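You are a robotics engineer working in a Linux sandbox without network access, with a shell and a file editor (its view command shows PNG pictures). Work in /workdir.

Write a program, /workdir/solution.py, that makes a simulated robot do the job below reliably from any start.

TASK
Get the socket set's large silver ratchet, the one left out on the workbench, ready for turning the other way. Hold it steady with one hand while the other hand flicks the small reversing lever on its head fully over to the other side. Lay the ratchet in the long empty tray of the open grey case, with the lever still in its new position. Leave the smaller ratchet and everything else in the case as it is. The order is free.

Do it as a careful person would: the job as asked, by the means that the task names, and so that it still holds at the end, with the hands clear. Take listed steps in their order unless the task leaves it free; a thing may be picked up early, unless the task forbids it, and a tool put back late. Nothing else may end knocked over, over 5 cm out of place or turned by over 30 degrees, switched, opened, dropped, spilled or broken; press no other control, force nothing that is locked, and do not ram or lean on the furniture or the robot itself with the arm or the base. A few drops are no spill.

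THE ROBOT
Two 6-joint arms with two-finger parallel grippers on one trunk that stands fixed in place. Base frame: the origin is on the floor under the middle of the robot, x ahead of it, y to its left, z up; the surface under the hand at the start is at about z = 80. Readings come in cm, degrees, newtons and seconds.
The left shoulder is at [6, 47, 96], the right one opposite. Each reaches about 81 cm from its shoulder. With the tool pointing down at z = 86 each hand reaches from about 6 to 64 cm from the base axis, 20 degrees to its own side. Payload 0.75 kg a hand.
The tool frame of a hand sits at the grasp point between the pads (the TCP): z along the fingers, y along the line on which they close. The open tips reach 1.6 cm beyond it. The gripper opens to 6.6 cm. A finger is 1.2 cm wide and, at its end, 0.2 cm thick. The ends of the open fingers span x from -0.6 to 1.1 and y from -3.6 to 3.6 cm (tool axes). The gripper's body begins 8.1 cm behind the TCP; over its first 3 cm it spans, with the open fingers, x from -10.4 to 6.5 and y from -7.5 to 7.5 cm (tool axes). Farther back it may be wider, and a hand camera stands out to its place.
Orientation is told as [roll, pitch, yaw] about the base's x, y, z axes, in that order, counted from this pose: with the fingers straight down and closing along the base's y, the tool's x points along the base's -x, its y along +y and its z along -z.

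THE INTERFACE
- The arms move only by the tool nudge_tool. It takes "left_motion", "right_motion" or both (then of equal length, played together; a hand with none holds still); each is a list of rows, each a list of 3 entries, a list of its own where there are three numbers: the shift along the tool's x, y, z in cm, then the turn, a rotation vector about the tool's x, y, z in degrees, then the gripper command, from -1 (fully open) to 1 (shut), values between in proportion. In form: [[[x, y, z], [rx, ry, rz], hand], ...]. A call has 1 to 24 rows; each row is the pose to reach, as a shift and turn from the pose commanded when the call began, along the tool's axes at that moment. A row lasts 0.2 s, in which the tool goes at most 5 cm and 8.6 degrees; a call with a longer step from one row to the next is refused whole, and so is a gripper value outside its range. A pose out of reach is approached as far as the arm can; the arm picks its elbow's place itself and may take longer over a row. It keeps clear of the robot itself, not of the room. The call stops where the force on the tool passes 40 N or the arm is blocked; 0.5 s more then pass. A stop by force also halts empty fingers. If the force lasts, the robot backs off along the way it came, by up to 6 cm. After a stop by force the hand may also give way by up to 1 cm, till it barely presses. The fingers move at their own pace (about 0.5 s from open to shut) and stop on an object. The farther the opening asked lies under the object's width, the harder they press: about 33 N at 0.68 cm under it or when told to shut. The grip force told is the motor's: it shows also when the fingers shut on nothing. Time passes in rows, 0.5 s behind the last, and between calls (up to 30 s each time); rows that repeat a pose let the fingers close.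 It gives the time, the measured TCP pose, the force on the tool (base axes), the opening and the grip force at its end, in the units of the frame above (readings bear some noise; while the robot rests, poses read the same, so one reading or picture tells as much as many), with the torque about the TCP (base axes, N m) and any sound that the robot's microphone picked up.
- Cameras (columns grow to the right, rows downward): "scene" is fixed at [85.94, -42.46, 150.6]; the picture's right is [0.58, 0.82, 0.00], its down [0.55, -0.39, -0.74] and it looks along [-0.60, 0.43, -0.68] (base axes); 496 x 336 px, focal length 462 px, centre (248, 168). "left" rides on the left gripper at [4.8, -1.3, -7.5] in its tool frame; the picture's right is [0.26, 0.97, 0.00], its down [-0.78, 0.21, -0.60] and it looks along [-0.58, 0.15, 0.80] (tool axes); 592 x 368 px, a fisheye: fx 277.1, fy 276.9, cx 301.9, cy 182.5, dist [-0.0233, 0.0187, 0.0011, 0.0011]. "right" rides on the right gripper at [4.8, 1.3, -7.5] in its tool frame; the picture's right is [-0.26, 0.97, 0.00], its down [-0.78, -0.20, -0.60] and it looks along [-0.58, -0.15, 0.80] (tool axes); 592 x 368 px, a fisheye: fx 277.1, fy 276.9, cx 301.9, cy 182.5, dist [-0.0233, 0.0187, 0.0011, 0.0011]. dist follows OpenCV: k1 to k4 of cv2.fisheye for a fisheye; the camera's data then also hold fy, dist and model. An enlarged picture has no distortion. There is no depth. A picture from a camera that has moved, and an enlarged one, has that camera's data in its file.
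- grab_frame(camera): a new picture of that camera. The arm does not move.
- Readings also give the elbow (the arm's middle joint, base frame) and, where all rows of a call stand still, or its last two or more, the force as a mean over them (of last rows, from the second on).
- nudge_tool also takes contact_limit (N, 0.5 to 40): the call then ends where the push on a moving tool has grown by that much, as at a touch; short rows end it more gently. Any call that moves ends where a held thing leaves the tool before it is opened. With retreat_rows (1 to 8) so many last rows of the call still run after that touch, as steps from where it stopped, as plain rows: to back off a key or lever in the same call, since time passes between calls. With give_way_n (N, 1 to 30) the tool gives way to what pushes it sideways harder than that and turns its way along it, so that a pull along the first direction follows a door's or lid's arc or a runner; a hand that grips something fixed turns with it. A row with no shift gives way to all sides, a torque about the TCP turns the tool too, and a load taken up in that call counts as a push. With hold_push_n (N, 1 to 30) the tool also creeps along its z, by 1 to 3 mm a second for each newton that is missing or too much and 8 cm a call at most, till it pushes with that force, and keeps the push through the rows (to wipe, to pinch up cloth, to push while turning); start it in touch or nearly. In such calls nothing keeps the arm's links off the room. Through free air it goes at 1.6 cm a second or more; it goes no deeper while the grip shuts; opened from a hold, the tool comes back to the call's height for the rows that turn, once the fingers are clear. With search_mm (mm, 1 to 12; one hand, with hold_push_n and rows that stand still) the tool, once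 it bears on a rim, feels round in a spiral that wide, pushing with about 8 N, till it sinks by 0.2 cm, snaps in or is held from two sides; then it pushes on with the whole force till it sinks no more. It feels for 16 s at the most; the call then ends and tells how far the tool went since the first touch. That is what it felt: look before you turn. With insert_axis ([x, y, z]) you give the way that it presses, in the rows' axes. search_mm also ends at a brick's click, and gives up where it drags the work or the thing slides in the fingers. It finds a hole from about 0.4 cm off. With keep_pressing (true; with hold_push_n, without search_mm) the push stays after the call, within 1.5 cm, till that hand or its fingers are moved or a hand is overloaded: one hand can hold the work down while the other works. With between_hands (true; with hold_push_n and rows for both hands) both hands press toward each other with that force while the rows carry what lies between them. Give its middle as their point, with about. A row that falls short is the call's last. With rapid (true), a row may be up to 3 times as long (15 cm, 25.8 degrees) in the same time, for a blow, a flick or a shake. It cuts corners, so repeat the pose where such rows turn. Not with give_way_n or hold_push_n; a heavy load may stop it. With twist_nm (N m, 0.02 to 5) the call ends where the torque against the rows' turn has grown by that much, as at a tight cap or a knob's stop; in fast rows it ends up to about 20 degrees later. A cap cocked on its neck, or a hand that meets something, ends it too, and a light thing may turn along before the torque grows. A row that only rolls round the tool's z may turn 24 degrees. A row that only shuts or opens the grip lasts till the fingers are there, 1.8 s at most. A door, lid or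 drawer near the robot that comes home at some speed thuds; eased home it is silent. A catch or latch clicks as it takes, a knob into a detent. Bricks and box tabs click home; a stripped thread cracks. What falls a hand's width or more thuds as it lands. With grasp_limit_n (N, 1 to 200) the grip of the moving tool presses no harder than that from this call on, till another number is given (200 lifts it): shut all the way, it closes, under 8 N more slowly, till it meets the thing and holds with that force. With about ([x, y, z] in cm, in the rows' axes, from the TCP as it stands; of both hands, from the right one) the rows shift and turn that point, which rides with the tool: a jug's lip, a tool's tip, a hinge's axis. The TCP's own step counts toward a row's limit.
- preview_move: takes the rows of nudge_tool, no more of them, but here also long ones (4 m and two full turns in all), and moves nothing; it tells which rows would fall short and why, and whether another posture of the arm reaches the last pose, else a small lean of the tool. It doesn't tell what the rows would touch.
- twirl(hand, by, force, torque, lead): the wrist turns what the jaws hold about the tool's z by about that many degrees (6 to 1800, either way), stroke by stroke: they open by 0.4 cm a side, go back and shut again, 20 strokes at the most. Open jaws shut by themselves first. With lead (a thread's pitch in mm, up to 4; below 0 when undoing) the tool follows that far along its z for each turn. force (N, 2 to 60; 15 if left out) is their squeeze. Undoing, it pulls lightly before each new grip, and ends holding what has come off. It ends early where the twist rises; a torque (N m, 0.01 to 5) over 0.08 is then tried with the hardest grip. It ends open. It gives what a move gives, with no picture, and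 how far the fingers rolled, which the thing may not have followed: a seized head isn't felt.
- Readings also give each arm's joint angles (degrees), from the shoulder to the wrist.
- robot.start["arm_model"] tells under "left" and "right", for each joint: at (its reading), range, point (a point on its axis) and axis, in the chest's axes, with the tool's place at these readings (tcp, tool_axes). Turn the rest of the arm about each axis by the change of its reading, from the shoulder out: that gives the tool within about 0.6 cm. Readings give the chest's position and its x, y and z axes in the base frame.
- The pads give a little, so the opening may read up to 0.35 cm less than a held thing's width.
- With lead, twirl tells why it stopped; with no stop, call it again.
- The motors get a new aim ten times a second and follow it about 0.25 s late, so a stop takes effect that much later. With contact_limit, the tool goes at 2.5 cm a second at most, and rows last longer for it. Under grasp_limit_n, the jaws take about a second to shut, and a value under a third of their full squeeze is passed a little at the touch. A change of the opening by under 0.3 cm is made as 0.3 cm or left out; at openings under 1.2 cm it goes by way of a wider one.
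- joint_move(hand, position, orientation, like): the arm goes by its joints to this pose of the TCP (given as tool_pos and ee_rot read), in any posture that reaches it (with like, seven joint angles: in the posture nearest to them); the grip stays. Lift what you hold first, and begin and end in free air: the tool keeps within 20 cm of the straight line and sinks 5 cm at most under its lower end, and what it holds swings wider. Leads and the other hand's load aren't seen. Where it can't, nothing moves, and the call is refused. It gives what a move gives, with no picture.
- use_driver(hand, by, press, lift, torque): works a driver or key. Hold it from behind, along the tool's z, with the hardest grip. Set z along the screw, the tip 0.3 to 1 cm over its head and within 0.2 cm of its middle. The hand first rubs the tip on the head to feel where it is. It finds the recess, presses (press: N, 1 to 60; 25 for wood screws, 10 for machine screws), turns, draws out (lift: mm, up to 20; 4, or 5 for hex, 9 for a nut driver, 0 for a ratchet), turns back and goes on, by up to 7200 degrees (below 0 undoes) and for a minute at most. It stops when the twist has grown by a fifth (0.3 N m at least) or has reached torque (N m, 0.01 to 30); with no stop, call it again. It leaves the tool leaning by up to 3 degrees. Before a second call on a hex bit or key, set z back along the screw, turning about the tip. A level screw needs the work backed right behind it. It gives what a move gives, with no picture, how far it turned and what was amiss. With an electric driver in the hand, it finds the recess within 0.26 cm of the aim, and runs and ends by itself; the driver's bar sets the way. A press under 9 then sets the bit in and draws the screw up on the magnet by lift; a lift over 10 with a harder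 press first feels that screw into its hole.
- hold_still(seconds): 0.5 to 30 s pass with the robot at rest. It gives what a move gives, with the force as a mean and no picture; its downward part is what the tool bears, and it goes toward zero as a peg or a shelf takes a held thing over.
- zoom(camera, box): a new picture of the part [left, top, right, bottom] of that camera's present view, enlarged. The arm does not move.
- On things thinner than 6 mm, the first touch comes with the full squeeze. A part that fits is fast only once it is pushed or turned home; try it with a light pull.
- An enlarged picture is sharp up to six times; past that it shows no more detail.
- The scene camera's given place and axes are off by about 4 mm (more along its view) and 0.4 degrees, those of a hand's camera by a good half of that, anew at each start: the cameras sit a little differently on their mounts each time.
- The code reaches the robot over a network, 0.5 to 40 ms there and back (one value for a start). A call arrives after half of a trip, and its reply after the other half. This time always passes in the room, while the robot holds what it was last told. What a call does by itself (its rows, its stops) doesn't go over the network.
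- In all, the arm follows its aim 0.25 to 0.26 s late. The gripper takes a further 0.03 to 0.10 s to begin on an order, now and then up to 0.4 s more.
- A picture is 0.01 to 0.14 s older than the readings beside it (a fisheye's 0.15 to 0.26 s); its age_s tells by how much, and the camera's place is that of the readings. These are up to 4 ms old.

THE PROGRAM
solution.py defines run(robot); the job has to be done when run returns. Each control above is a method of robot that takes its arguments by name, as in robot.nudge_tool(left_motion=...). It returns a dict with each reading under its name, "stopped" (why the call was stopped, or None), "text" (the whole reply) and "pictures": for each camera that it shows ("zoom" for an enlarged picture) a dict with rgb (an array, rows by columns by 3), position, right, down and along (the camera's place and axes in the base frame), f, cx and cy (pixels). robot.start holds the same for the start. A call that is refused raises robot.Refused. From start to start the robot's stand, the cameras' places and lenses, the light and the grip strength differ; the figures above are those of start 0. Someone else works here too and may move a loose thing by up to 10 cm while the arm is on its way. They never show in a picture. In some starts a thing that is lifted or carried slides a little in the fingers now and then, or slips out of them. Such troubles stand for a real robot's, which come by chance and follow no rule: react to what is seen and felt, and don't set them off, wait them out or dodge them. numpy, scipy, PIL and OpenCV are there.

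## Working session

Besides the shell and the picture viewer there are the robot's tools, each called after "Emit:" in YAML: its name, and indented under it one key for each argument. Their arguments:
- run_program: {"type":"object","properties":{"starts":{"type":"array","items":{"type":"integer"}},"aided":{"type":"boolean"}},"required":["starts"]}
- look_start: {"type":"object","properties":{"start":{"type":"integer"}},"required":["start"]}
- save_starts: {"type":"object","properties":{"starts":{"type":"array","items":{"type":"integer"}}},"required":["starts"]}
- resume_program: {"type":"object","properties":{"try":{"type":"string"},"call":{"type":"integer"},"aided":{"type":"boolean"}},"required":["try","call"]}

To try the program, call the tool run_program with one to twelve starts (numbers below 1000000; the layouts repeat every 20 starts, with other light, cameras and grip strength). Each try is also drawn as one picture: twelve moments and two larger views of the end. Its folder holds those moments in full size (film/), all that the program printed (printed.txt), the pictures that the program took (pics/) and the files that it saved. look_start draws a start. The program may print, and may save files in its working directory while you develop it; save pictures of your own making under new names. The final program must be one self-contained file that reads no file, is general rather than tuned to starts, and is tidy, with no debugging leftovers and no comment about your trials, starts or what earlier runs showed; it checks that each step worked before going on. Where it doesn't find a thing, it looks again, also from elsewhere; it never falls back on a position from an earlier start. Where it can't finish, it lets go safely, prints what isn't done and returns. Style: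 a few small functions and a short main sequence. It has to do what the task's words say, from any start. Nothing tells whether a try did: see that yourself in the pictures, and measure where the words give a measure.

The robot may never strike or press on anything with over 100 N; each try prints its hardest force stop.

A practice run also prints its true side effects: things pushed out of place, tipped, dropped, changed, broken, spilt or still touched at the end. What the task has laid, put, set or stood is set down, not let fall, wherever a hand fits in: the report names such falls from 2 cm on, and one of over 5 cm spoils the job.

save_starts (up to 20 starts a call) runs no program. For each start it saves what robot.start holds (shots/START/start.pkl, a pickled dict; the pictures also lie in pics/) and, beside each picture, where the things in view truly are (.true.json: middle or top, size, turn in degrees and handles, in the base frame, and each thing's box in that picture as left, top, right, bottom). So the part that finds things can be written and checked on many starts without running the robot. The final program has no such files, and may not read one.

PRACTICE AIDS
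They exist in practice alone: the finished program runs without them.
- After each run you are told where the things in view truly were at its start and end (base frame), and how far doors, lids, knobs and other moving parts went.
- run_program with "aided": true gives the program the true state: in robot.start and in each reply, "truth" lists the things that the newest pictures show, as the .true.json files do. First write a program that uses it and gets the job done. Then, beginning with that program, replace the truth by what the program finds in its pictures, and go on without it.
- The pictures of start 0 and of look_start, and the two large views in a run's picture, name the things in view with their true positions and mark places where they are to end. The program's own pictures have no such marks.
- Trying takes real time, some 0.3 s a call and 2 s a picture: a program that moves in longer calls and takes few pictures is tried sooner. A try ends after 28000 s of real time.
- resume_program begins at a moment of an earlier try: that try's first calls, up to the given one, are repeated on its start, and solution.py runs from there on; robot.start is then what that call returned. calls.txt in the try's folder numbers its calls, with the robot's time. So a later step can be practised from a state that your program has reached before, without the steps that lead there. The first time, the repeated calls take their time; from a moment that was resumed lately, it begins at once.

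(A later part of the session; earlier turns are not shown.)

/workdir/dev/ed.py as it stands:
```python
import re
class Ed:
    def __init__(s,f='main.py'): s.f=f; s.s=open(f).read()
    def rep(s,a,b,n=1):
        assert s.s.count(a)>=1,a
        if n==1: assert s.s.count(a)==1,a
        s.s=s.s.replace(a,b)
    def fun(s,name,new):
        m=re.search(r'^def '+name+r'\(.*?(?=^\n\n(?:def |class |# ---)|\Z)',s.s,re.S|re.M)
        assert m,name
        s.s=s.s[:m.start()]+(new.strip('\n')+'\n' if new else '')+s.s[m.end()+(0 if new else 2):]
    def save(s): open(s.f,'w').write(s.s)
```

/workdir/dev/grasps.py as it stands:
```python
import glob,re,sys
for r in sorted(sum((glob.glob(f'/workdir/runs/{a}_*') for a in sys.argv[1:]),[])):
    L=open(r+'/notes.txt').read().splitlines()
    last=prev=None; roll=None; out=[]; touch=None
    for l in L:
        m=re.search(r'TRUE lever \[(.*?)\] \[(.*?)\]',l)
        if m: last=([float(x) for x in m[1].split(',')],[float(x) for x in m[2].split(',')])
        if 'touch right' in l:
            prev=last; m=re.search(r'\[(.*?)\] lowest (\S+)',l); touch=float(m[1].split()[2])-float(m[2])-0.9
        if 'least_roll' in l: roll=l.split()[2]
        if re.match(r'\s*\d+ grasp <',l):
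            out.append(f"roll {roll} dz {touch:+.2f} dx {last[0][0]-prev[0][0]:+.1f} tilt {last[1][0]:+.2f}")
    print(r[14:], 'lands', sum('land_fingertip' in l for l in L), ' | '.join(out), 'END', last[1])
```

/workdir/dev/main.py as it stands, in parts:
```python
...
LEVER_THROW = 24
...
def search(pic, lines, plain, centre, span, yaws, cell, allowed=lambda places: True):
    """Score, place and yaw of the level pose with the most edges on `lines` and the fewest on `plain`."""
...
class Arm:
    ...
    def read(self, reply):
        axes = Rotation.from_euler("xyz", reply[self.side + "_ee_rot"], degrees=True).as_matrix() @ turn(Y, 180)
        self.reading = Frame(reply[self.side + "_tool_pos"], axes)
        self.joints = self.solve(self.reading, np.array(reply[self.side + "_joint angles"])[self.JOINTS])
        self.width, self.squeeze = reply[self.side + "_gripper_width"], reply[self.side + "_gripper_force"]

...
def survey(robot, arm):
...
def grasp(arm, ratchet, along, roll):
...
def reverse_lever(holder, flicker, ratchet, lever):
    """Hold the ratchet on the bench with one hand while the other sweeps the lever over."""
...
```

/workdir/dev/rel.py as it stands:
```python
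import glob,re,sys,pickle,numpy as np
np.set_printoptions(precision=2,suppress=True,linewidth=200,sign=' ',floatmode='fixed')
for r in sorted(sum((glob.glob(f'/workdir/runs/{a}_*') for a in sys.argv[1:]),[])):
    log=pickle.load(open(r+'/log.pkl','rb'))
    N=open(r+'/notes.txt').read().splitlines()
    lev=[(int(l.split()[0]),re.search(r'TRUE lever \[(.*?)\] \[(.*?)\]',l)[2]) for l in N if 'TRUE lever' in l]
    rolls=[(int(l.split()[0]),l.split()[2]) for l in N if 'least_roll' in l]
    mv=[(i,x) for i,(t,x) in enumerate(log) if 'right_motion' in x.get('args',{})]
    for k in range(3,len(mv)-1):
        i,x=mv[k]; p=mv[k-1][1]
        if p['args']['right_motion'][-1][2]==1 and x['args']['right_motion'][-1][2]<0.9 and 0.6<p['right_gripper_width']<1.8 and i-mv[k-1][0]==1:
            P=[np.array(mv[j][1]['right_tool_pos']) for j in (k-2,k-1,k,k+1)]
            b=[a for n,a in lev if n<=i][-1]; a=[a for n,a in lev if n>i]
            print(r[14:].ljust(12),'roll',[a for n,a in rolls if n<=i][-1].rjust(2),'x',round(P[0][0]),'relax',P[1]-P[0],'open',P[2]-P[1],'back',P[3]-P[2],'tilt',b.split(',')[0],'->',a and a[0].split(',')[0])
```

```bash
cd /workdir/runs; for r in 022_start*; do echo == $r; grep "TROUBLE\|!!\|match_roll\|lever_angle" $r/notes.txt | cut -c1-100 ; done; cd ../dev; python rel.py 022; python grasps.py 022; wc -l main.py ../solution.py
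```

```text
== 022_start40
 60 match_roll 46 <[32.62 -9.85 81.62] yaw -80.6 n [-0.7  -0.16]> 
 66 match_roll 46 <[32.54 -9.8  81.61] yaw -79.9 n [-0.7  -0.17]> 
113 match_roll 0 <[33.72 -9.44 81.82] yaw -81.3 n [ 0.01 -0.06]> 
135 lever_angle -24 
158 !! None [('heard', 'click')]
165 lever_angle 24 
175 match_roll 0 <[33.84 -9.3  81.42] yaw -82.0 n [ 0.01 -0.06]> 
175 lever_angle 24 
198 !! stopped in row 7 (right hand): the held thing left the tool; the commanded pose is now the me
198 transfer TROUBLE the ratchet has slipped out of the hand
213 match_roll 180 <[39.03 -9.48 80.37] yaw -95.0 n [0.   0.06]> 
264 match_roll 180 <[56.75 -9.29 81.22] yaw -91.5 n [-0.    0.06]> 
== 022_start42
 61 match_roll 46 <[37.68  1.99 82.03] yaw -80.7 n [-0.7  -0.15]> 
 67 match_roll 46 <[37.65  2.04 82.05] yaw -80.6 n [-0.7  -0.16]> 
112 match_roll 0 <[39.01  2.16 82.25] yaw -83.1 n [ 0.01 -0.06]> 
136 lever_angle -24 
157 !! None [('heard', 'click')]
164 lever_angle 24 
174 match_roll 0 <[39.21  1.97 81.96] yaw -84.0 n [ 0.01 -0.06]> 
174 lever_angle 24 
228 match_roll 0 <[61.5   1.16 83.  ] yaw -89.3 n [ 0.   -0.06]> 
228 lever_angle 24 
== 022_start43
 55 match_roll 46 <[31.93 -3.36 81.62] yaw -80.7 n [-0.7  -0.16]> 
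 61 match_roll 46 <[31.95 -3.33 81.61] yaw -80.7 n [-0.7  -0.16]> 
107 match_roll 0 <[32.71 -2.65 81.81] yaw -81.0 n [ 0.01 -0.06]> 
129 lever_angle -24 
148 !! None [('heard', 'click')]
155 lever_angle 24 
165 match_roll 0 <[32.83 -2.76 81.57] yaw -82.2 n [ 0.01 -0.06]> 
165 lever_angle 24 
217 match_roll 0 <[56.57 -4.55 82.59] yaw -89.7 n [ 0.   -0.06]> 
217 lever_angle 24 
== 022_start45
 55 match_roll 46 <[30.45 -6.69 82.  ] yaw -78.0 n [-0.69 -0.19]> 
 61 match_roll 46 <[30.61 -6.94 82.06] yaw -76.7 n [-0.69 -0.2 ]> 
103 match_roll 0 <[31.2  -6.39 82.32] yaw -81.9 n [ 0.01 -0.06]> 
124 lever_angle -24 
144 !! None [('heard', 'click')]
151 lever_angle 24 
161 match_roll 0 <[31.33 -6.49 82.04] yaw -83.4 n [ 0.01 -0.06]> 
161 lever_angle 24 
205 match_roll 0 <[56.21 -9.48 83.1 ] yaw -88.4 n [ 0.   -0.06]> 
205 lever_angle 24 
== 022_start48
 65 match_roll 46 <[30.28 -1.6  83.06] yaw -74.5 n [-0.68 -0.23]> 
 71 match_roll 46 <[30.45 -1.85 83.19] yaw -73.8 n [-0.68 -0.24]> 
122 match_roll 0 <[31.61 -1.34 83.45] yaw -82.6 n [ 0.01 -0.06]> 
149 lever_angle -24 
171 !! None [('heard', 'click')]
178 lever_angle 24 
188 match_roll 0 <[31.75 -1.49 83.16] yaw -84.5 n [ 0.01 -0.06]> 
188 lever_angle 24 
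246 match_roll 0 <[56.4  -4.14 84.21] yaw -87.6 n [ 0.   -0.06]> 
246 lever_angle 24 
022_start40  roll  0 x 33 relax [ 0.10  0.11  0.12] open [-0.05 -0.05 -0.06] back [-0.56 -2.21  3.45] tilt -0.51 -> -0.7
022_start40  roll  0 x 35 relax [ 0.01  0.01  0.00] open [ 0.01  0.00  0.00] back [ 1.71 -1.69  3.15] tilt -0.01 -> 0.01
022_start40  roll  0 x 56 relax [ 0.00  0.00  0.00] open [ 0.03  0.00  0.02] back [ 0.05 -2.08  3.07] tilt -0.05 -> -0.03
022_start42  roll  0 x 39 relax [ 0.00  0.05  0.02] open [ 0.22  0.01  0.09] back [-0.82 -2.01  3.60] tilt -0.68 -> -0.7
022_start42  roll  0 x 40 relax [ 0.03 -0.01  0.00] open [ 0.00  0.00  0.00] back [ 1.63 -1.74  2.87] tilt -0.01 -> 0.01
022_start42  roll 24 x 61 relax [ 0.01  0.00  0.00] open [ 0.17 -0.01  0.09] back [-1.56 -2.16  1.93] tilt 0.0 -> 0.0
022_start43  roll  0 x 34 relax [ 0.01  0.03  0.00] open [ 0.08  0.02  0.03] back [-0.73 -2.12  3.58] tilt -0.65 -> -0.7
022_start43  roll  0 x 34 relax [ 0.00  0.00 -0.01] open [ 0.01  0.01  0.01] back [ 1.64 -1.67  2.88] tilt -0.02 -> 0.01
022_start43  roll  3 x 57 relax [ 0.01  0.01  0.00] open [-0.01  0.00  0.01] back [-0.15 -1.96  3.34] tilt 0.02 -> 0.0
022_start45  roll  0 x 34 relax [ 0.00  0.01  0.00] open [ 0.23 -0.01  0.15] back [-0.90 -2.25  3.25] tilt -0.66 -> -0.7
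022_start45  roll  0 x 33 relax [ 0.01  0.00  0.01] open [ 0.05  0.03 -0.03] back [ 1.79 -1.77  3.05] tilt -0.03 -> 0.01
022_start45  roll  0 x 57 relax [ 0.01 -0.02  0.01] open [ 0.07  0.08  0.06] back [-0.05 -1.97  2.72] tilt -0.01 -> 0.0
022_start48  roll  0 x 34 relax [ 0.02 -0.01  0.01] open [ 0.11 -0.01  0.12] back [-0.79 -2.35  3.23] tilt -0.64 -> -0.69
022_start48  roll  0 x 34 relax [ 0.02  0.02  0.01] open [ 0.01  0.03 -0.01] back [ 1.69 -1.59  3.10] tilt 0.02 -> 0.01
022_start48  roll  0 x 57 relax [ 0.01  0.00  0.01] open [ 0.15 -0.06  0.00] back [-0.05 -2.09  2.97] tilt 0.0 -> 0.0
022_start40 lands 1 roll 0 dz +0.26 dx +0.7 tilt +0.27 | roll 0 dz +0.34 dx +0.0 tilt -0.69 | roll 0 dz -0.02 dx -0.2 tilt -0.02 | roll 0 dz +0.41 dx +0.0 tilt +0.04 | roll 0 dz +0.41 dx +0.0 tilt -0.03 END [-0.03, 0.01, -1.0]
022_start42 lands 1 roll 0 dz +0.21 dx +0.3 tilt +0.02 | roll 0 dz -0.03 dx +0.0 tilt -0.69 | roll 0 dz -0.16 dx +0.0 tilt +0.01 | roll 24 dz +0.03 dx +0.0 tilt +0.01 END [0.0, -0.06, 1.0]
022_start43 lands 1 roll 0 dz +0.66 dx +0.1 tilt +0.01 | roll 0 dz +0.36 dx -0.3 tilt -0.70 | roll 0 dz +0.15 dx -0.2 tilt -0.01 | roll 3 dz +0.49 dx -0.2 tilt +0.00 END [0.0, -0.06, 1.0]
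022_start45 lands 1 roll 0 dz +0.80 dx +0.0 tilt +0.01 | roll 0 dz +0.41 dx +0.0 tilt -0.70 | roll 0 dz +0.27 dx -0.4 tilt -0.13 | roll 0 dz +0.29 dx -0.3 tilt -0.01 END [0.0, -0.06, 1.0]
022_start48 lands 1 roll 0 dz -0.14 dx -0.1 tilt +0.00 | roll 0 dz -0.53 dx +0.2 tilt -0.65 | roll 0 dz -0.57 dx -0.1 tilt -0.01 | roll 0 dz -0.48 dx -0.2 tilt +0.00 END [0.0, -0.06, 1.0]
  724 main.py
  828 ../solution.py
 1552 total
```

```bash
cd /workdir/runs; grep -n "TRUE ratchet\|TROUBLE\|!!" 022_start40/notes.txt | cut -c1-140 | tail -14
```

```text
162:112 TRUE ratchet [35.1, -15.5, 81.3] -80.0 3 [80.0, 82.7]
188:132 TRUE ratchet [35.0, -15.6, 81.4] -80.0 4 [79.9, 82.8]
195:135 TRUE ratchet [35.0, -15.6, 81.4] -80.0 4 [80.0, 82.8]
217:141 TRUE ratchet [35.1, -15.6, 81.4] -80.0 4 [80.0, 82.8]
242:158 !! None [('heard', 'click')]
249:165 TRUE ratchet [35.2, -15.6, 81.4] -81.0 3 [80.0, 82.8]
266:174 TRUE ratchet [35.2, -15.6, 81.3] -81.0 3 [80.0, 82.7]
300:197 TRUE ratchet [35.2, -15.6, 81.3] -81.0 4 [79.9, 82.8]
305:198 !! stopped in row 7 (right hand): the held thing left the tool; the commanded pose is now the measured one []
307:198 transfer TROUBLE the ratchet has slipped out of the hand
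320:208 TRUE ratchet [39.3, -15.8, 80.9] -91.0 178 [79.9, 81.9]
367:237 TRUE ratchet [39.4, -15.5, 87.4] -90.0 177 [86.3, 88.5]
373:240 TRUE ratchet [57.0, -15.5, 87.2] -88.0 177 [85.9, 88.5]
401:263 TRUE ratchet [57.1, -15.5, 81.7] -89.0 178 [80.7, 82.7]
```

```bash
cd /workdir/runs; for r in 022_start45 022_start48; do echo == $r; grep -v "search_ratchet\|TRUE case\|TRUE lever" $r/notes.txt | sed -n '1,75p' | grep -n "TRUE ratchet\|work_place\|grasp <\|fit <\|touch\|right at" | cut -c1-165 | sed -n '5,60p' | grep -v "miss \[.* 0.1[0-9]\]"; done
```

```text
== 022_start45
13:  9     right at [ 53.85 -15.75  93.7 ] miss [ 0.   -0.12 -0.2 ] lag [-0.1   0.45 -0.26  0.5  -0.42 -0.21] F [-16.6, -7.7, -1.4] w 6.6
15: 10 fit <[57.09 -9.94 84.05] yaw -92.2 n [ 0.   -0.04]> 0.92 
18: 11     right at [ 34.31 -11.19  95.48] miss [ 0.03 -0.15 -0.5 ] lag [ 0.13 -1.31  0.42  0.71 -0.02 -0.44] F [9.4, 7.6, -2.2] w 6.6
19: 12 fit <[32.92 -7.97 82.24] yaw -80.0 n [ 0.01 -0.06]> 0.97 
20: 12 work_place <[32.95 -7.96 82.29] yaw -80.2 n [ 0.01 -0.06]> 
21: 13     right at [ 37.9  -12.6   89.92] miss [ 0.03  0.13 -0.  ] lag [-0.21  0.34 -0.14  0.67  0.24  0.07] F [-15.7, -8.3, 0.4] w 6.6
22: 14 fit <[32.51 -8.16 82.12] yaw -78.5 n [ 0.01 -0.05]> 0.92 
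24: 16 fit <[32.85 -8.4  82.11] yaw -79.5 n [ 0.01 -0.05]> 0.92 
26: 18     right at [ 35.17 -13.7   82.92] miss [ 0.11 -0.06 -0.01] lag [-0.03  0.49  0.39  0.75  0.05 -0.41] F [3.6, 2.9, 4.7] w 3.0
29: 21     right at [ 35.09 -13.78  82.62] miss [ 0.03 -0.01 -0.05] lag [ 0.09  0.43  0.58  0.82 -0.21 -0.34] F [4.1, 1.1, 4.9] w 2.01
33: 24 touch right True [ 35.16 -13.79  82.54] lowest 80.84
35: 28 TRUE ratchet [34.4, -14.4, 81.3] -80.0 3 [80.0, 82.7]
36: 28 fit <[32.79 -8.24 82.13] yaw -80.1 n [ 0.01 -0.07]> 0.97 
37: 28 grasp <[32.79 -8.24 82.13] yaw -80.1 n [ 0.01 -0.07]> 
38: 29     right at [ 34.82 -13.8   83.05] miss [-0.21 -0.32 -0.85] lag [ 0.17 -2.   -0.27  0.87  0.3  -0.27] F [-2.1, -0.6, -12.4] w 1.11
39: 30     right at [ 34.97 -13.53  83.78] miss [-0.06 -0.05 -0.12] lag [ 0.12 -2.12 -0.27  1.08  0.27 -0.6 ] F [0.4, -0.6, -12.2] w 1.11
40: 31 TRUE ratchet [34.3, -14.2, 82.5] -82.0 3 [81.2, 83.9]
41: 31 fit <[32.52 -7.72 83.14] yaw -80.3 n [ 0.01 -0.05]> 0.98 
42: 32     right at [ 33.16 -13.63  84.16] miss [ 0.16 -0.04  0.25] lag [ 0.33 -1.8   0.49  2.48 -0.09 -1.59] F [12.4, 9.1, -10.1] w 1.11
43: 33 TRUE ratchet [32.7, -13.4, 83.3] -75.0 45 [80.4, 86.1]
44: 33 fit <[32.14 -7.79 83.02] yaw -78.0 n [ 0.01 -0.06]> 0.96 
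45: 34     right at [ 33.2  -13.58  82.96] miss [-0.06 -0.03 -0.18] lag [ 0.26  0.18 -0.28  1.35  0.06 -0.55] F [-6.1, -7.1, 4.4] w 1.11
46: 35     right at [ 33.26 -13.54  82.9 ] miss [0.06 0.04 0.09] lag [ 0.19  0.28 -0.3   0.73  0.28 -0.23] F [-3.8, -4.8, 3.8] w 1.11
47: 36     right at [ 33.29 -13.52  82.72] miss [ 0.03  0.02 -0.03] lag [ 0.2   0.19 -0.22  0.66  0.28 -0.15] F [-4.0, -6.1, 3.9] w 1.11
49: 38     right at [ 33.3  -13.48  82.56] miss [-0.01  0.    0.03] lag [ 0.16  0.38 -0.16  1.35  0.29 -0.83] F [-1.3, -4.9, 4.6] w 1.11
50: 39     right at [ 33.31 -13.48  82.4 ] miss [ 0.01  0.   -0.01] lag [ 0.17  0.36 -0.14  1.31  0.28 -0.79] F [-2.2, -4.0, 3.5] w 1.11
51: 40     right at [ 33.36 -13.44  82.17] miss [ 0.05  0.04 -0.08] lag [ 0.23  0.13 -0.04  0.68  0.18 -0.14] F [-1.5, -4.4, 3.7] w 1.11
53: 42     right at [ 33.38 -13.41  81.99] miss [-0.01  0.    0.01] lag [ 0.21  0.3  -0.03  0.88  0.2  -0.23] F [-2.1, -2.9, 4.5] w 1.11
58: 46 touch right True [ 33.56 -13.24  81.97] lowest 79.34
60: 49     right at [ 32.89 -15.49  85.37] miss [-0.04 -0.04  0.03] lag [-0.2  -1.26  0.27  0.46  0.73 -0.11] F [7.2, 10.1, -8.0] w 2.22
62: 51     right at [ 32.19 -17.17  87.8 ] miss [0.02 0.06 0.03] lag [-0.16 -1.21  0.13 -0.92  0.67  1.24] F [8.7, 10.2, -7.4] w 3.51
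67: 54 TRUE ratchet [32.9, -13.0, 81.2] -77.0 46 [79.0, 83.4]
68: 54 fit <[31.07 -6.57 82.21] yaw -78.0 n [ 0.01 -0.06]> 0.81 
72: 56 fit <[57.87 -9.64 83.9 ] yaw -90.2 n [-0.  0.]> 1.00 
74: 57     right at [ 53.77 -15.49  93.96] miss [-0.08  0.13  0.06] lag [-0.18  0.59 -0.56  0.28 -0.53 -0.2 ] F [-14.6, -8.0, 0.8] w 6.6
== 022_start48
13:  9     right at [ 53.49 -10.97  93.55] miss [-0.03  0.02 -0.35] lag [ 0.19  0.22 -0.25 -0.44 -0.    0.08] F [-16.7, -10.6, -2.0] w 6.61
15: 10 fit <[57.48 -4.48 85.27] yaw -93.9 n [ 0.   -0.07]> 0.92 
18: 11     right at [34.72 -6.8  96.11] miss [ 0.03 -0.05 -0.9 ] lag [ 0.12 -1.43  0.22  0.48  0.26 -0.07] F [14.4, 12.9, -1.9] w 6.61
19: 12 fit <[33.11 -2.27 83.29] yaw -79.7 n [ 0.01 -0.06]> 0.94 
20: 12 work_place <[33.13 -2.27 83.31] yaw -79.9 n [ 0.01 -0.06]> 
21: 13     right at [37.98 -6.9  91.2 ] miss [-0.11  0.11  0.24] lag [-0.02  0.23  0.03  0.18 -0.13  0.41] F [-16.7, -12.6, -0.9] w 6.61
22: 14 fit <[33.02 -1.89 83.35] yaw -76.6 n [ 0.01 -0.05]> 0.96 
23: 15     right at [36.41 -6.77 86.87] miss [0.22 0.08 0.34] lag [ 0.19  0.33  0.73  0.26 -0.44 -0.51] F [4.7, 2.3, 4.8] w 6.61
24: 16 fit <[33.07 -1.89 83.33] yaw -75.4 n [ 0.01 -0.04]> 0.97 
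26: 18     right at [35.67 -6.99 84.28] miss [ 0.03 -0.02  0.09] lag [ 0.25  0.37  0.61  0.08 -0.42  0.08] F [3.3, 1.5, 4.7] w 2.99
29: 21     right at [35.43 -7.13 83.75] miss [-0.01 -0.05  0.05] lag [ 0.24  0.41  0.4   0.13 -0.32  0.09] F [5.0, 2.2, 4.7] w 2.0
31: 23     right at [35.25 -7.18 83.41] miss [-0.    0.04  0.01] lag [ 0.21  0.52  0.24  0.14 -0.17 -0.01] F [4.6, 3.5, 4.0] w 2.0
32: 24     right at [35.19 -7.21 83.23] miss [ 0.02 -0.01 -0.01] lag [ 0.24  0.53  0.2   0.11 -0.11 -0.04] F [5.0, 3.6, 4.3] w 2.0
33: 25     right at [35.12 -7.21 83.13] miss [0.01 0.02 0.07] lag [ 0.24  0.56  0.28  0.08 -0.22  0.04] F [4.7, 1.6, 4.3] w 2.0
38: 29 touch right True [35.07 -7.25 82.86] lowest 82.10
40: 33 TRUE ratchet [34.4, -9.4, 81.3] -80.0 3 [80.0, 82.7]
41: 33 fit <[33.77 -2.74 83.39] yaw -78.4 n [ 0.01 -0.06]> 0.97 
42: 33 grasp <[33.77 -2.74 83.39] yaw -78.4 n [ 0.01 -0.06]> 
43: 34     right at [35.53 -8.17 83.11] miss [-0.05 -0.13 -0.79] lag [-0.09 -2.2   0.47  0.22 -0.27  0.34] F [15.2, 12.9, -10.0] w 1.19
44: 35     right at [35.59 -8.13 83.87] miss [ 0.01 -0.09 -0.03] lag [-0.14 -2.18  0.57  0.76 -0.39 -0.04] F [16.6, 13.8, -9.2] w 1.19
45: 36 TRUE ratchet [35.0, -10.2, 82.3] -82.0 3 [80.9, 83.6]
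46: 36 fit <[34.44 -3.38 84.32] yaw -79.5 n [ 0.01 -0.05]> 0.95 
48: 38 TRUE ratchet [33.1, -8.8, 82.7] -75.0 44 [79.4, 85.9]
49: 38 fit <[32.66 -3.02 84.42] yaw -74.8 n [ 0.01 -0.05]> 0.95 
50: 39     right at [33.47 -7.93 84.12] miss [-0.01 -0.08 -0.05] lag [ 0.26 -1.89  0.47  2.54 -0.55 -2.02] F [9.6, 9.3, -12.3] w 1.19
51: 40     right at [33.5  -7.86 83.97] miss [0.03 0.07 0.  ] lag [ 0.27  0.21  0.4   0.27 -0.43 -0.08] F [1.8, 0.0, 1.8] w 1.19
52: 41     right at [33.47 -7.83 83.82] miss [-0.03  0.03  0.  ] lag [ 0.13  0.23  0.39  0.51 -0.22 -0.39] F [2.7, 0.2, 2.1] w 1.19
53: 42     right at [33.45 -7.83 83.71] miss [-0.02  0.    0.04] lag [ 0.14  0.29  0.42  1.12 -0.34 -0.99] F [2.0, -0.1, 2.1] w 1.19
54: 43     right at [33.44 -7.81 83.59] miss [-0.01  0.02  0.03] lag [ 0.1   0.33  0.37  0.62 -0.26 -0.38] F [3.0, 1.2, 2.2] w 1.19
55: 44     right at [33.4  -7.84 83.42] miss [-0.04 -0.03 -0.02] lag [ 0.11  0.36  0.27  0.27 -0.31  0.06] F [0.4, -1.1, 2.7] w 1.19
56: 45     right at [33.41 -7.85 83.22] miss [ 0.01 -0.01 -0.05] lag [ 0.1   0.29  0.33  0.87 -0.28 -0.57] F [0.8, -1.6, 2.5] w 1.19
57: 46     right at [33.42 -7.85 83.13] miss [0.01 0.   0.06] lag [ 0.12  0.37  0.36  1.34 -0.32 -1.05] F [1.0, -1.8, 3.2] w 1.19
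59: 48     right at [33.42 -7.83 82.86] miss [ 0.   -0.02  0.01] lag [ 0.16  0.38  0.38  1.14 -0.46 -0.8 ] F [1.5, -0.3, 2.7] w 1.16
60: 49     right at [33.42 -7.82 82.72] miss [0.   0.01 0.01] lag [ 0.12  0.4   0.34  0.77 -0.35 -0.48] F [1.0, 0.4, 2.3] w 1.19
61: 50     right at [33.4  -7.81 82.56] miss [-0.02  0.01 -0.01] lag [ 0.08  0.39  0.33  0.66 -0.32 -0.4 ] F [1.5, 0.3, 2.3] w 1.19
62: 51     right at [33.41 -7.85 82.42] miss [ 0.01 -0.04  0.01] lag [ 0.14  0.43  0.27  0.63 -0.35 -0.32] F [1.6, 0.1, 1.8] w 1.19
63: 52     right at [33.43 -7.8  82.24] miss [ 0.02  0.05 -0.03] lag [ 0.14  0.32  0.32 -0.3  -0.39  0.65] F [0.3, 0.1, 3.7] w 1.19
68: 56 touch right True [33.54 -7.7  82.22] lowest 80.36
70: 59     right at [ 32.88 -10.07  85.58] miss [ 0.04 -0.14  0.  ] lag [ 0.02 -1.4   0.16 -1.86  0.31  2.03] F [7.4, 10.8, -8.4] w 2.17
72: 61     right at [ 32.2  -11.65  88.3 ] miss [-0.    0.1   0.32] lag [-0.07 -1.02  0.3  -0.66  0.12  0.72] F [8.4, 11.1, -6.7] w 3.48
```

View /workdir/runs/022_start48/film.png

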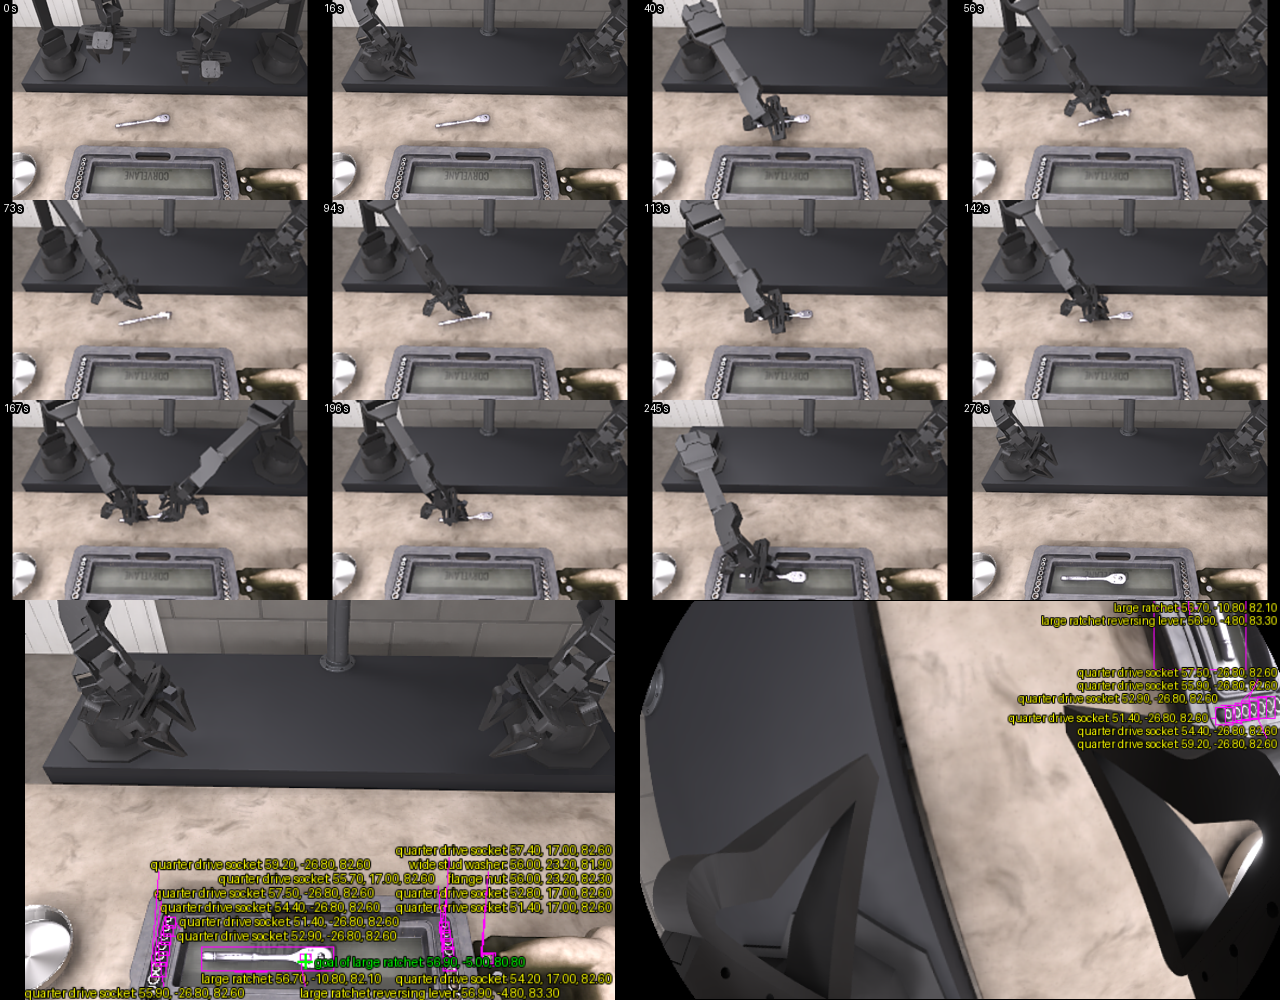

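```bash
cd /workdir/dev; cat > e11.py <<'E'
from ed import Ed
e=Ed()
lever='''class Lever:
    """The side at which the lever was first seen, and whether it was over at the other when last seen."""

    side, over = 0, False

    def note(self, angle):
        self.side = self.side or np.sign(angle)
        self.over = -self.side * angle >= LEVER_THROW - 6


'''
e.rep(lever,'')
e.rep('''# ---------------------------------------------------------------- the lever

''','''# ---------------------------------------------------------------- the lever

'''+lever)
import re
m=re.search(r'^def reverse_lever.*?(?=^def in_tray)',e.s,re.S|re.M); body=m.group(0)
e.rep(body,'')
e.rep('''# ---------------------------------------------------------------- the job
''',body+'''# ---------------------------------------------------------------- the job
''')
e.rep('''def grasp(arm, ratchet, along, roll):
''','''def grasp(arm, ratchet, along, roll):
    """Go down by sight and then by touch, and grip the neck; gives the ratchet's frame as it is held."""
''')
e.rep('''def survey(robot, arm):
''','''def survey(robot, arm):
    """The frames of the tray and of the ratchet, from as many views as it takes."""
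''')
e.save()
E
python e11.py; cat > lint.py <<'E'
import ast,re
s=open('main.py').read(); t=ast.parse(s)
names=[n.name for n in ast.walk(t) if isinstance(n,(ast.FunctionDef,ast.ClassDef))]+[x.id for n in t.body if isinstance(n,ast.Assign) for tg in n.targets for x in ast.walk(tg) if isinstance(x,ast.Name)]
print('unused',[n for n in names if len(re.findall(r'\b'+n+r'\b',s))<2])
print('long',[i+1 for i,l in enumerate(s.splitlines()) if len(l)>120])
print('longest',sorted([(n.end_lineno-n.lineno+1,n.name) for n in ast.walk(t) if isinstance(n,ast.FunctionDef)])[-5:])
print(re.findall(r'truth|open\(|pickle|start \d',s), len(s.splitlines()))
E
python lint.py; python -c "import main"; cp main.py ../solution.py; cp main.py main_v9.py; sed -n 1,48p main.py
```

```text
unused ['run', '__matmul__', '__add__']
long []
longest [(18, 'do_job'), (19, 'glide'), (19, 'transfer'), (20, 'search'), (22, 'fit')]
[] 726
"""Reverse the large ratchet and lay it in the long tray of the socket set's case.

One hand holds the ratchet by its neck on the bench. The other sets a fingertip beside the reversing lever and
sweeps it over by closing its gripper. Things are found by matching their outlines to the edges in the pictures.
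Lengths are in cm, angles in degrees.
"""
from contextlib import suppress

import cv2
import numpy as np
from scipy.spatial.transform import Rotation

X, Y, Z = np.eye(3)
BENCH = 80.0
ATTEMPTS, STEPS, SWEEPS = 8, 8, 5

# The ratchet's frame: origin at the lever's pivot, x toward the handle, z out of the head's top.
HALF_WIDTHS = [(-2.15, 1.73), (-0.9, 1.66), (0.3, 1.52), (0.85, 1.29), (1.65, 0.88), (2.45, 0.59), (3.2, 0.51),
               (5.0, 0.51), (7.0, 0.51), (8.2, 0.76), (15.7, 0.76)]
MIDDLE = np.array([6.3, 0.0, -0.7])
HOLD_AT, CARRY_AT = 6.6, 5.1  # on the neck: clear of the other hand, and at the point of balance
MIDDLE_HEIGHT, SLOPE = 1.3, 3.3  # as it lies on its square drive and its handle's end
RESTING_ROLLS = (0, 46, -46, 90, -90, 180)  # about its handle, from lever up
LEVER_THROW = 24

# The tray's frame: origin in the middle of its opening, x along it to the right, y toward the case's hinge.
RIM_HEIGHT, TRAY_DEPTH, CASE_FRONT, CASE_SIDE = 3.9, 3.1, -10.7, 25.5

# The hands.
OPEN, SWEEP_FROM, SWEEP_TO = 6.6, 5.4, 2.2
PAD = np.array([0.15, 0.0, 0.75])  # where the neck lies between the fingers
SKID = 0.015  # of a rolled hand's fingertip as it meets the bench, for each degree of roll
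CLEARANCE, TRAY_SHIFT = 2.0, 5.5
RIGHTING_ROLLS = (19, -25)  # from the one to the other, the hand takes the ratchet to its next resting roll
LEAN = 30  # away from each other, so that both hands fit
WRIST_LENGTH, EASY_REACH, FULL_REACH = 20.0, 57.8, 59.7


class Trouble(Exception):
    """A step did not work."""


def require(condition, trouble):
    if not condition:
        raise Trouble(trouble)


# ---------------------------------------------------------------- geometry
```

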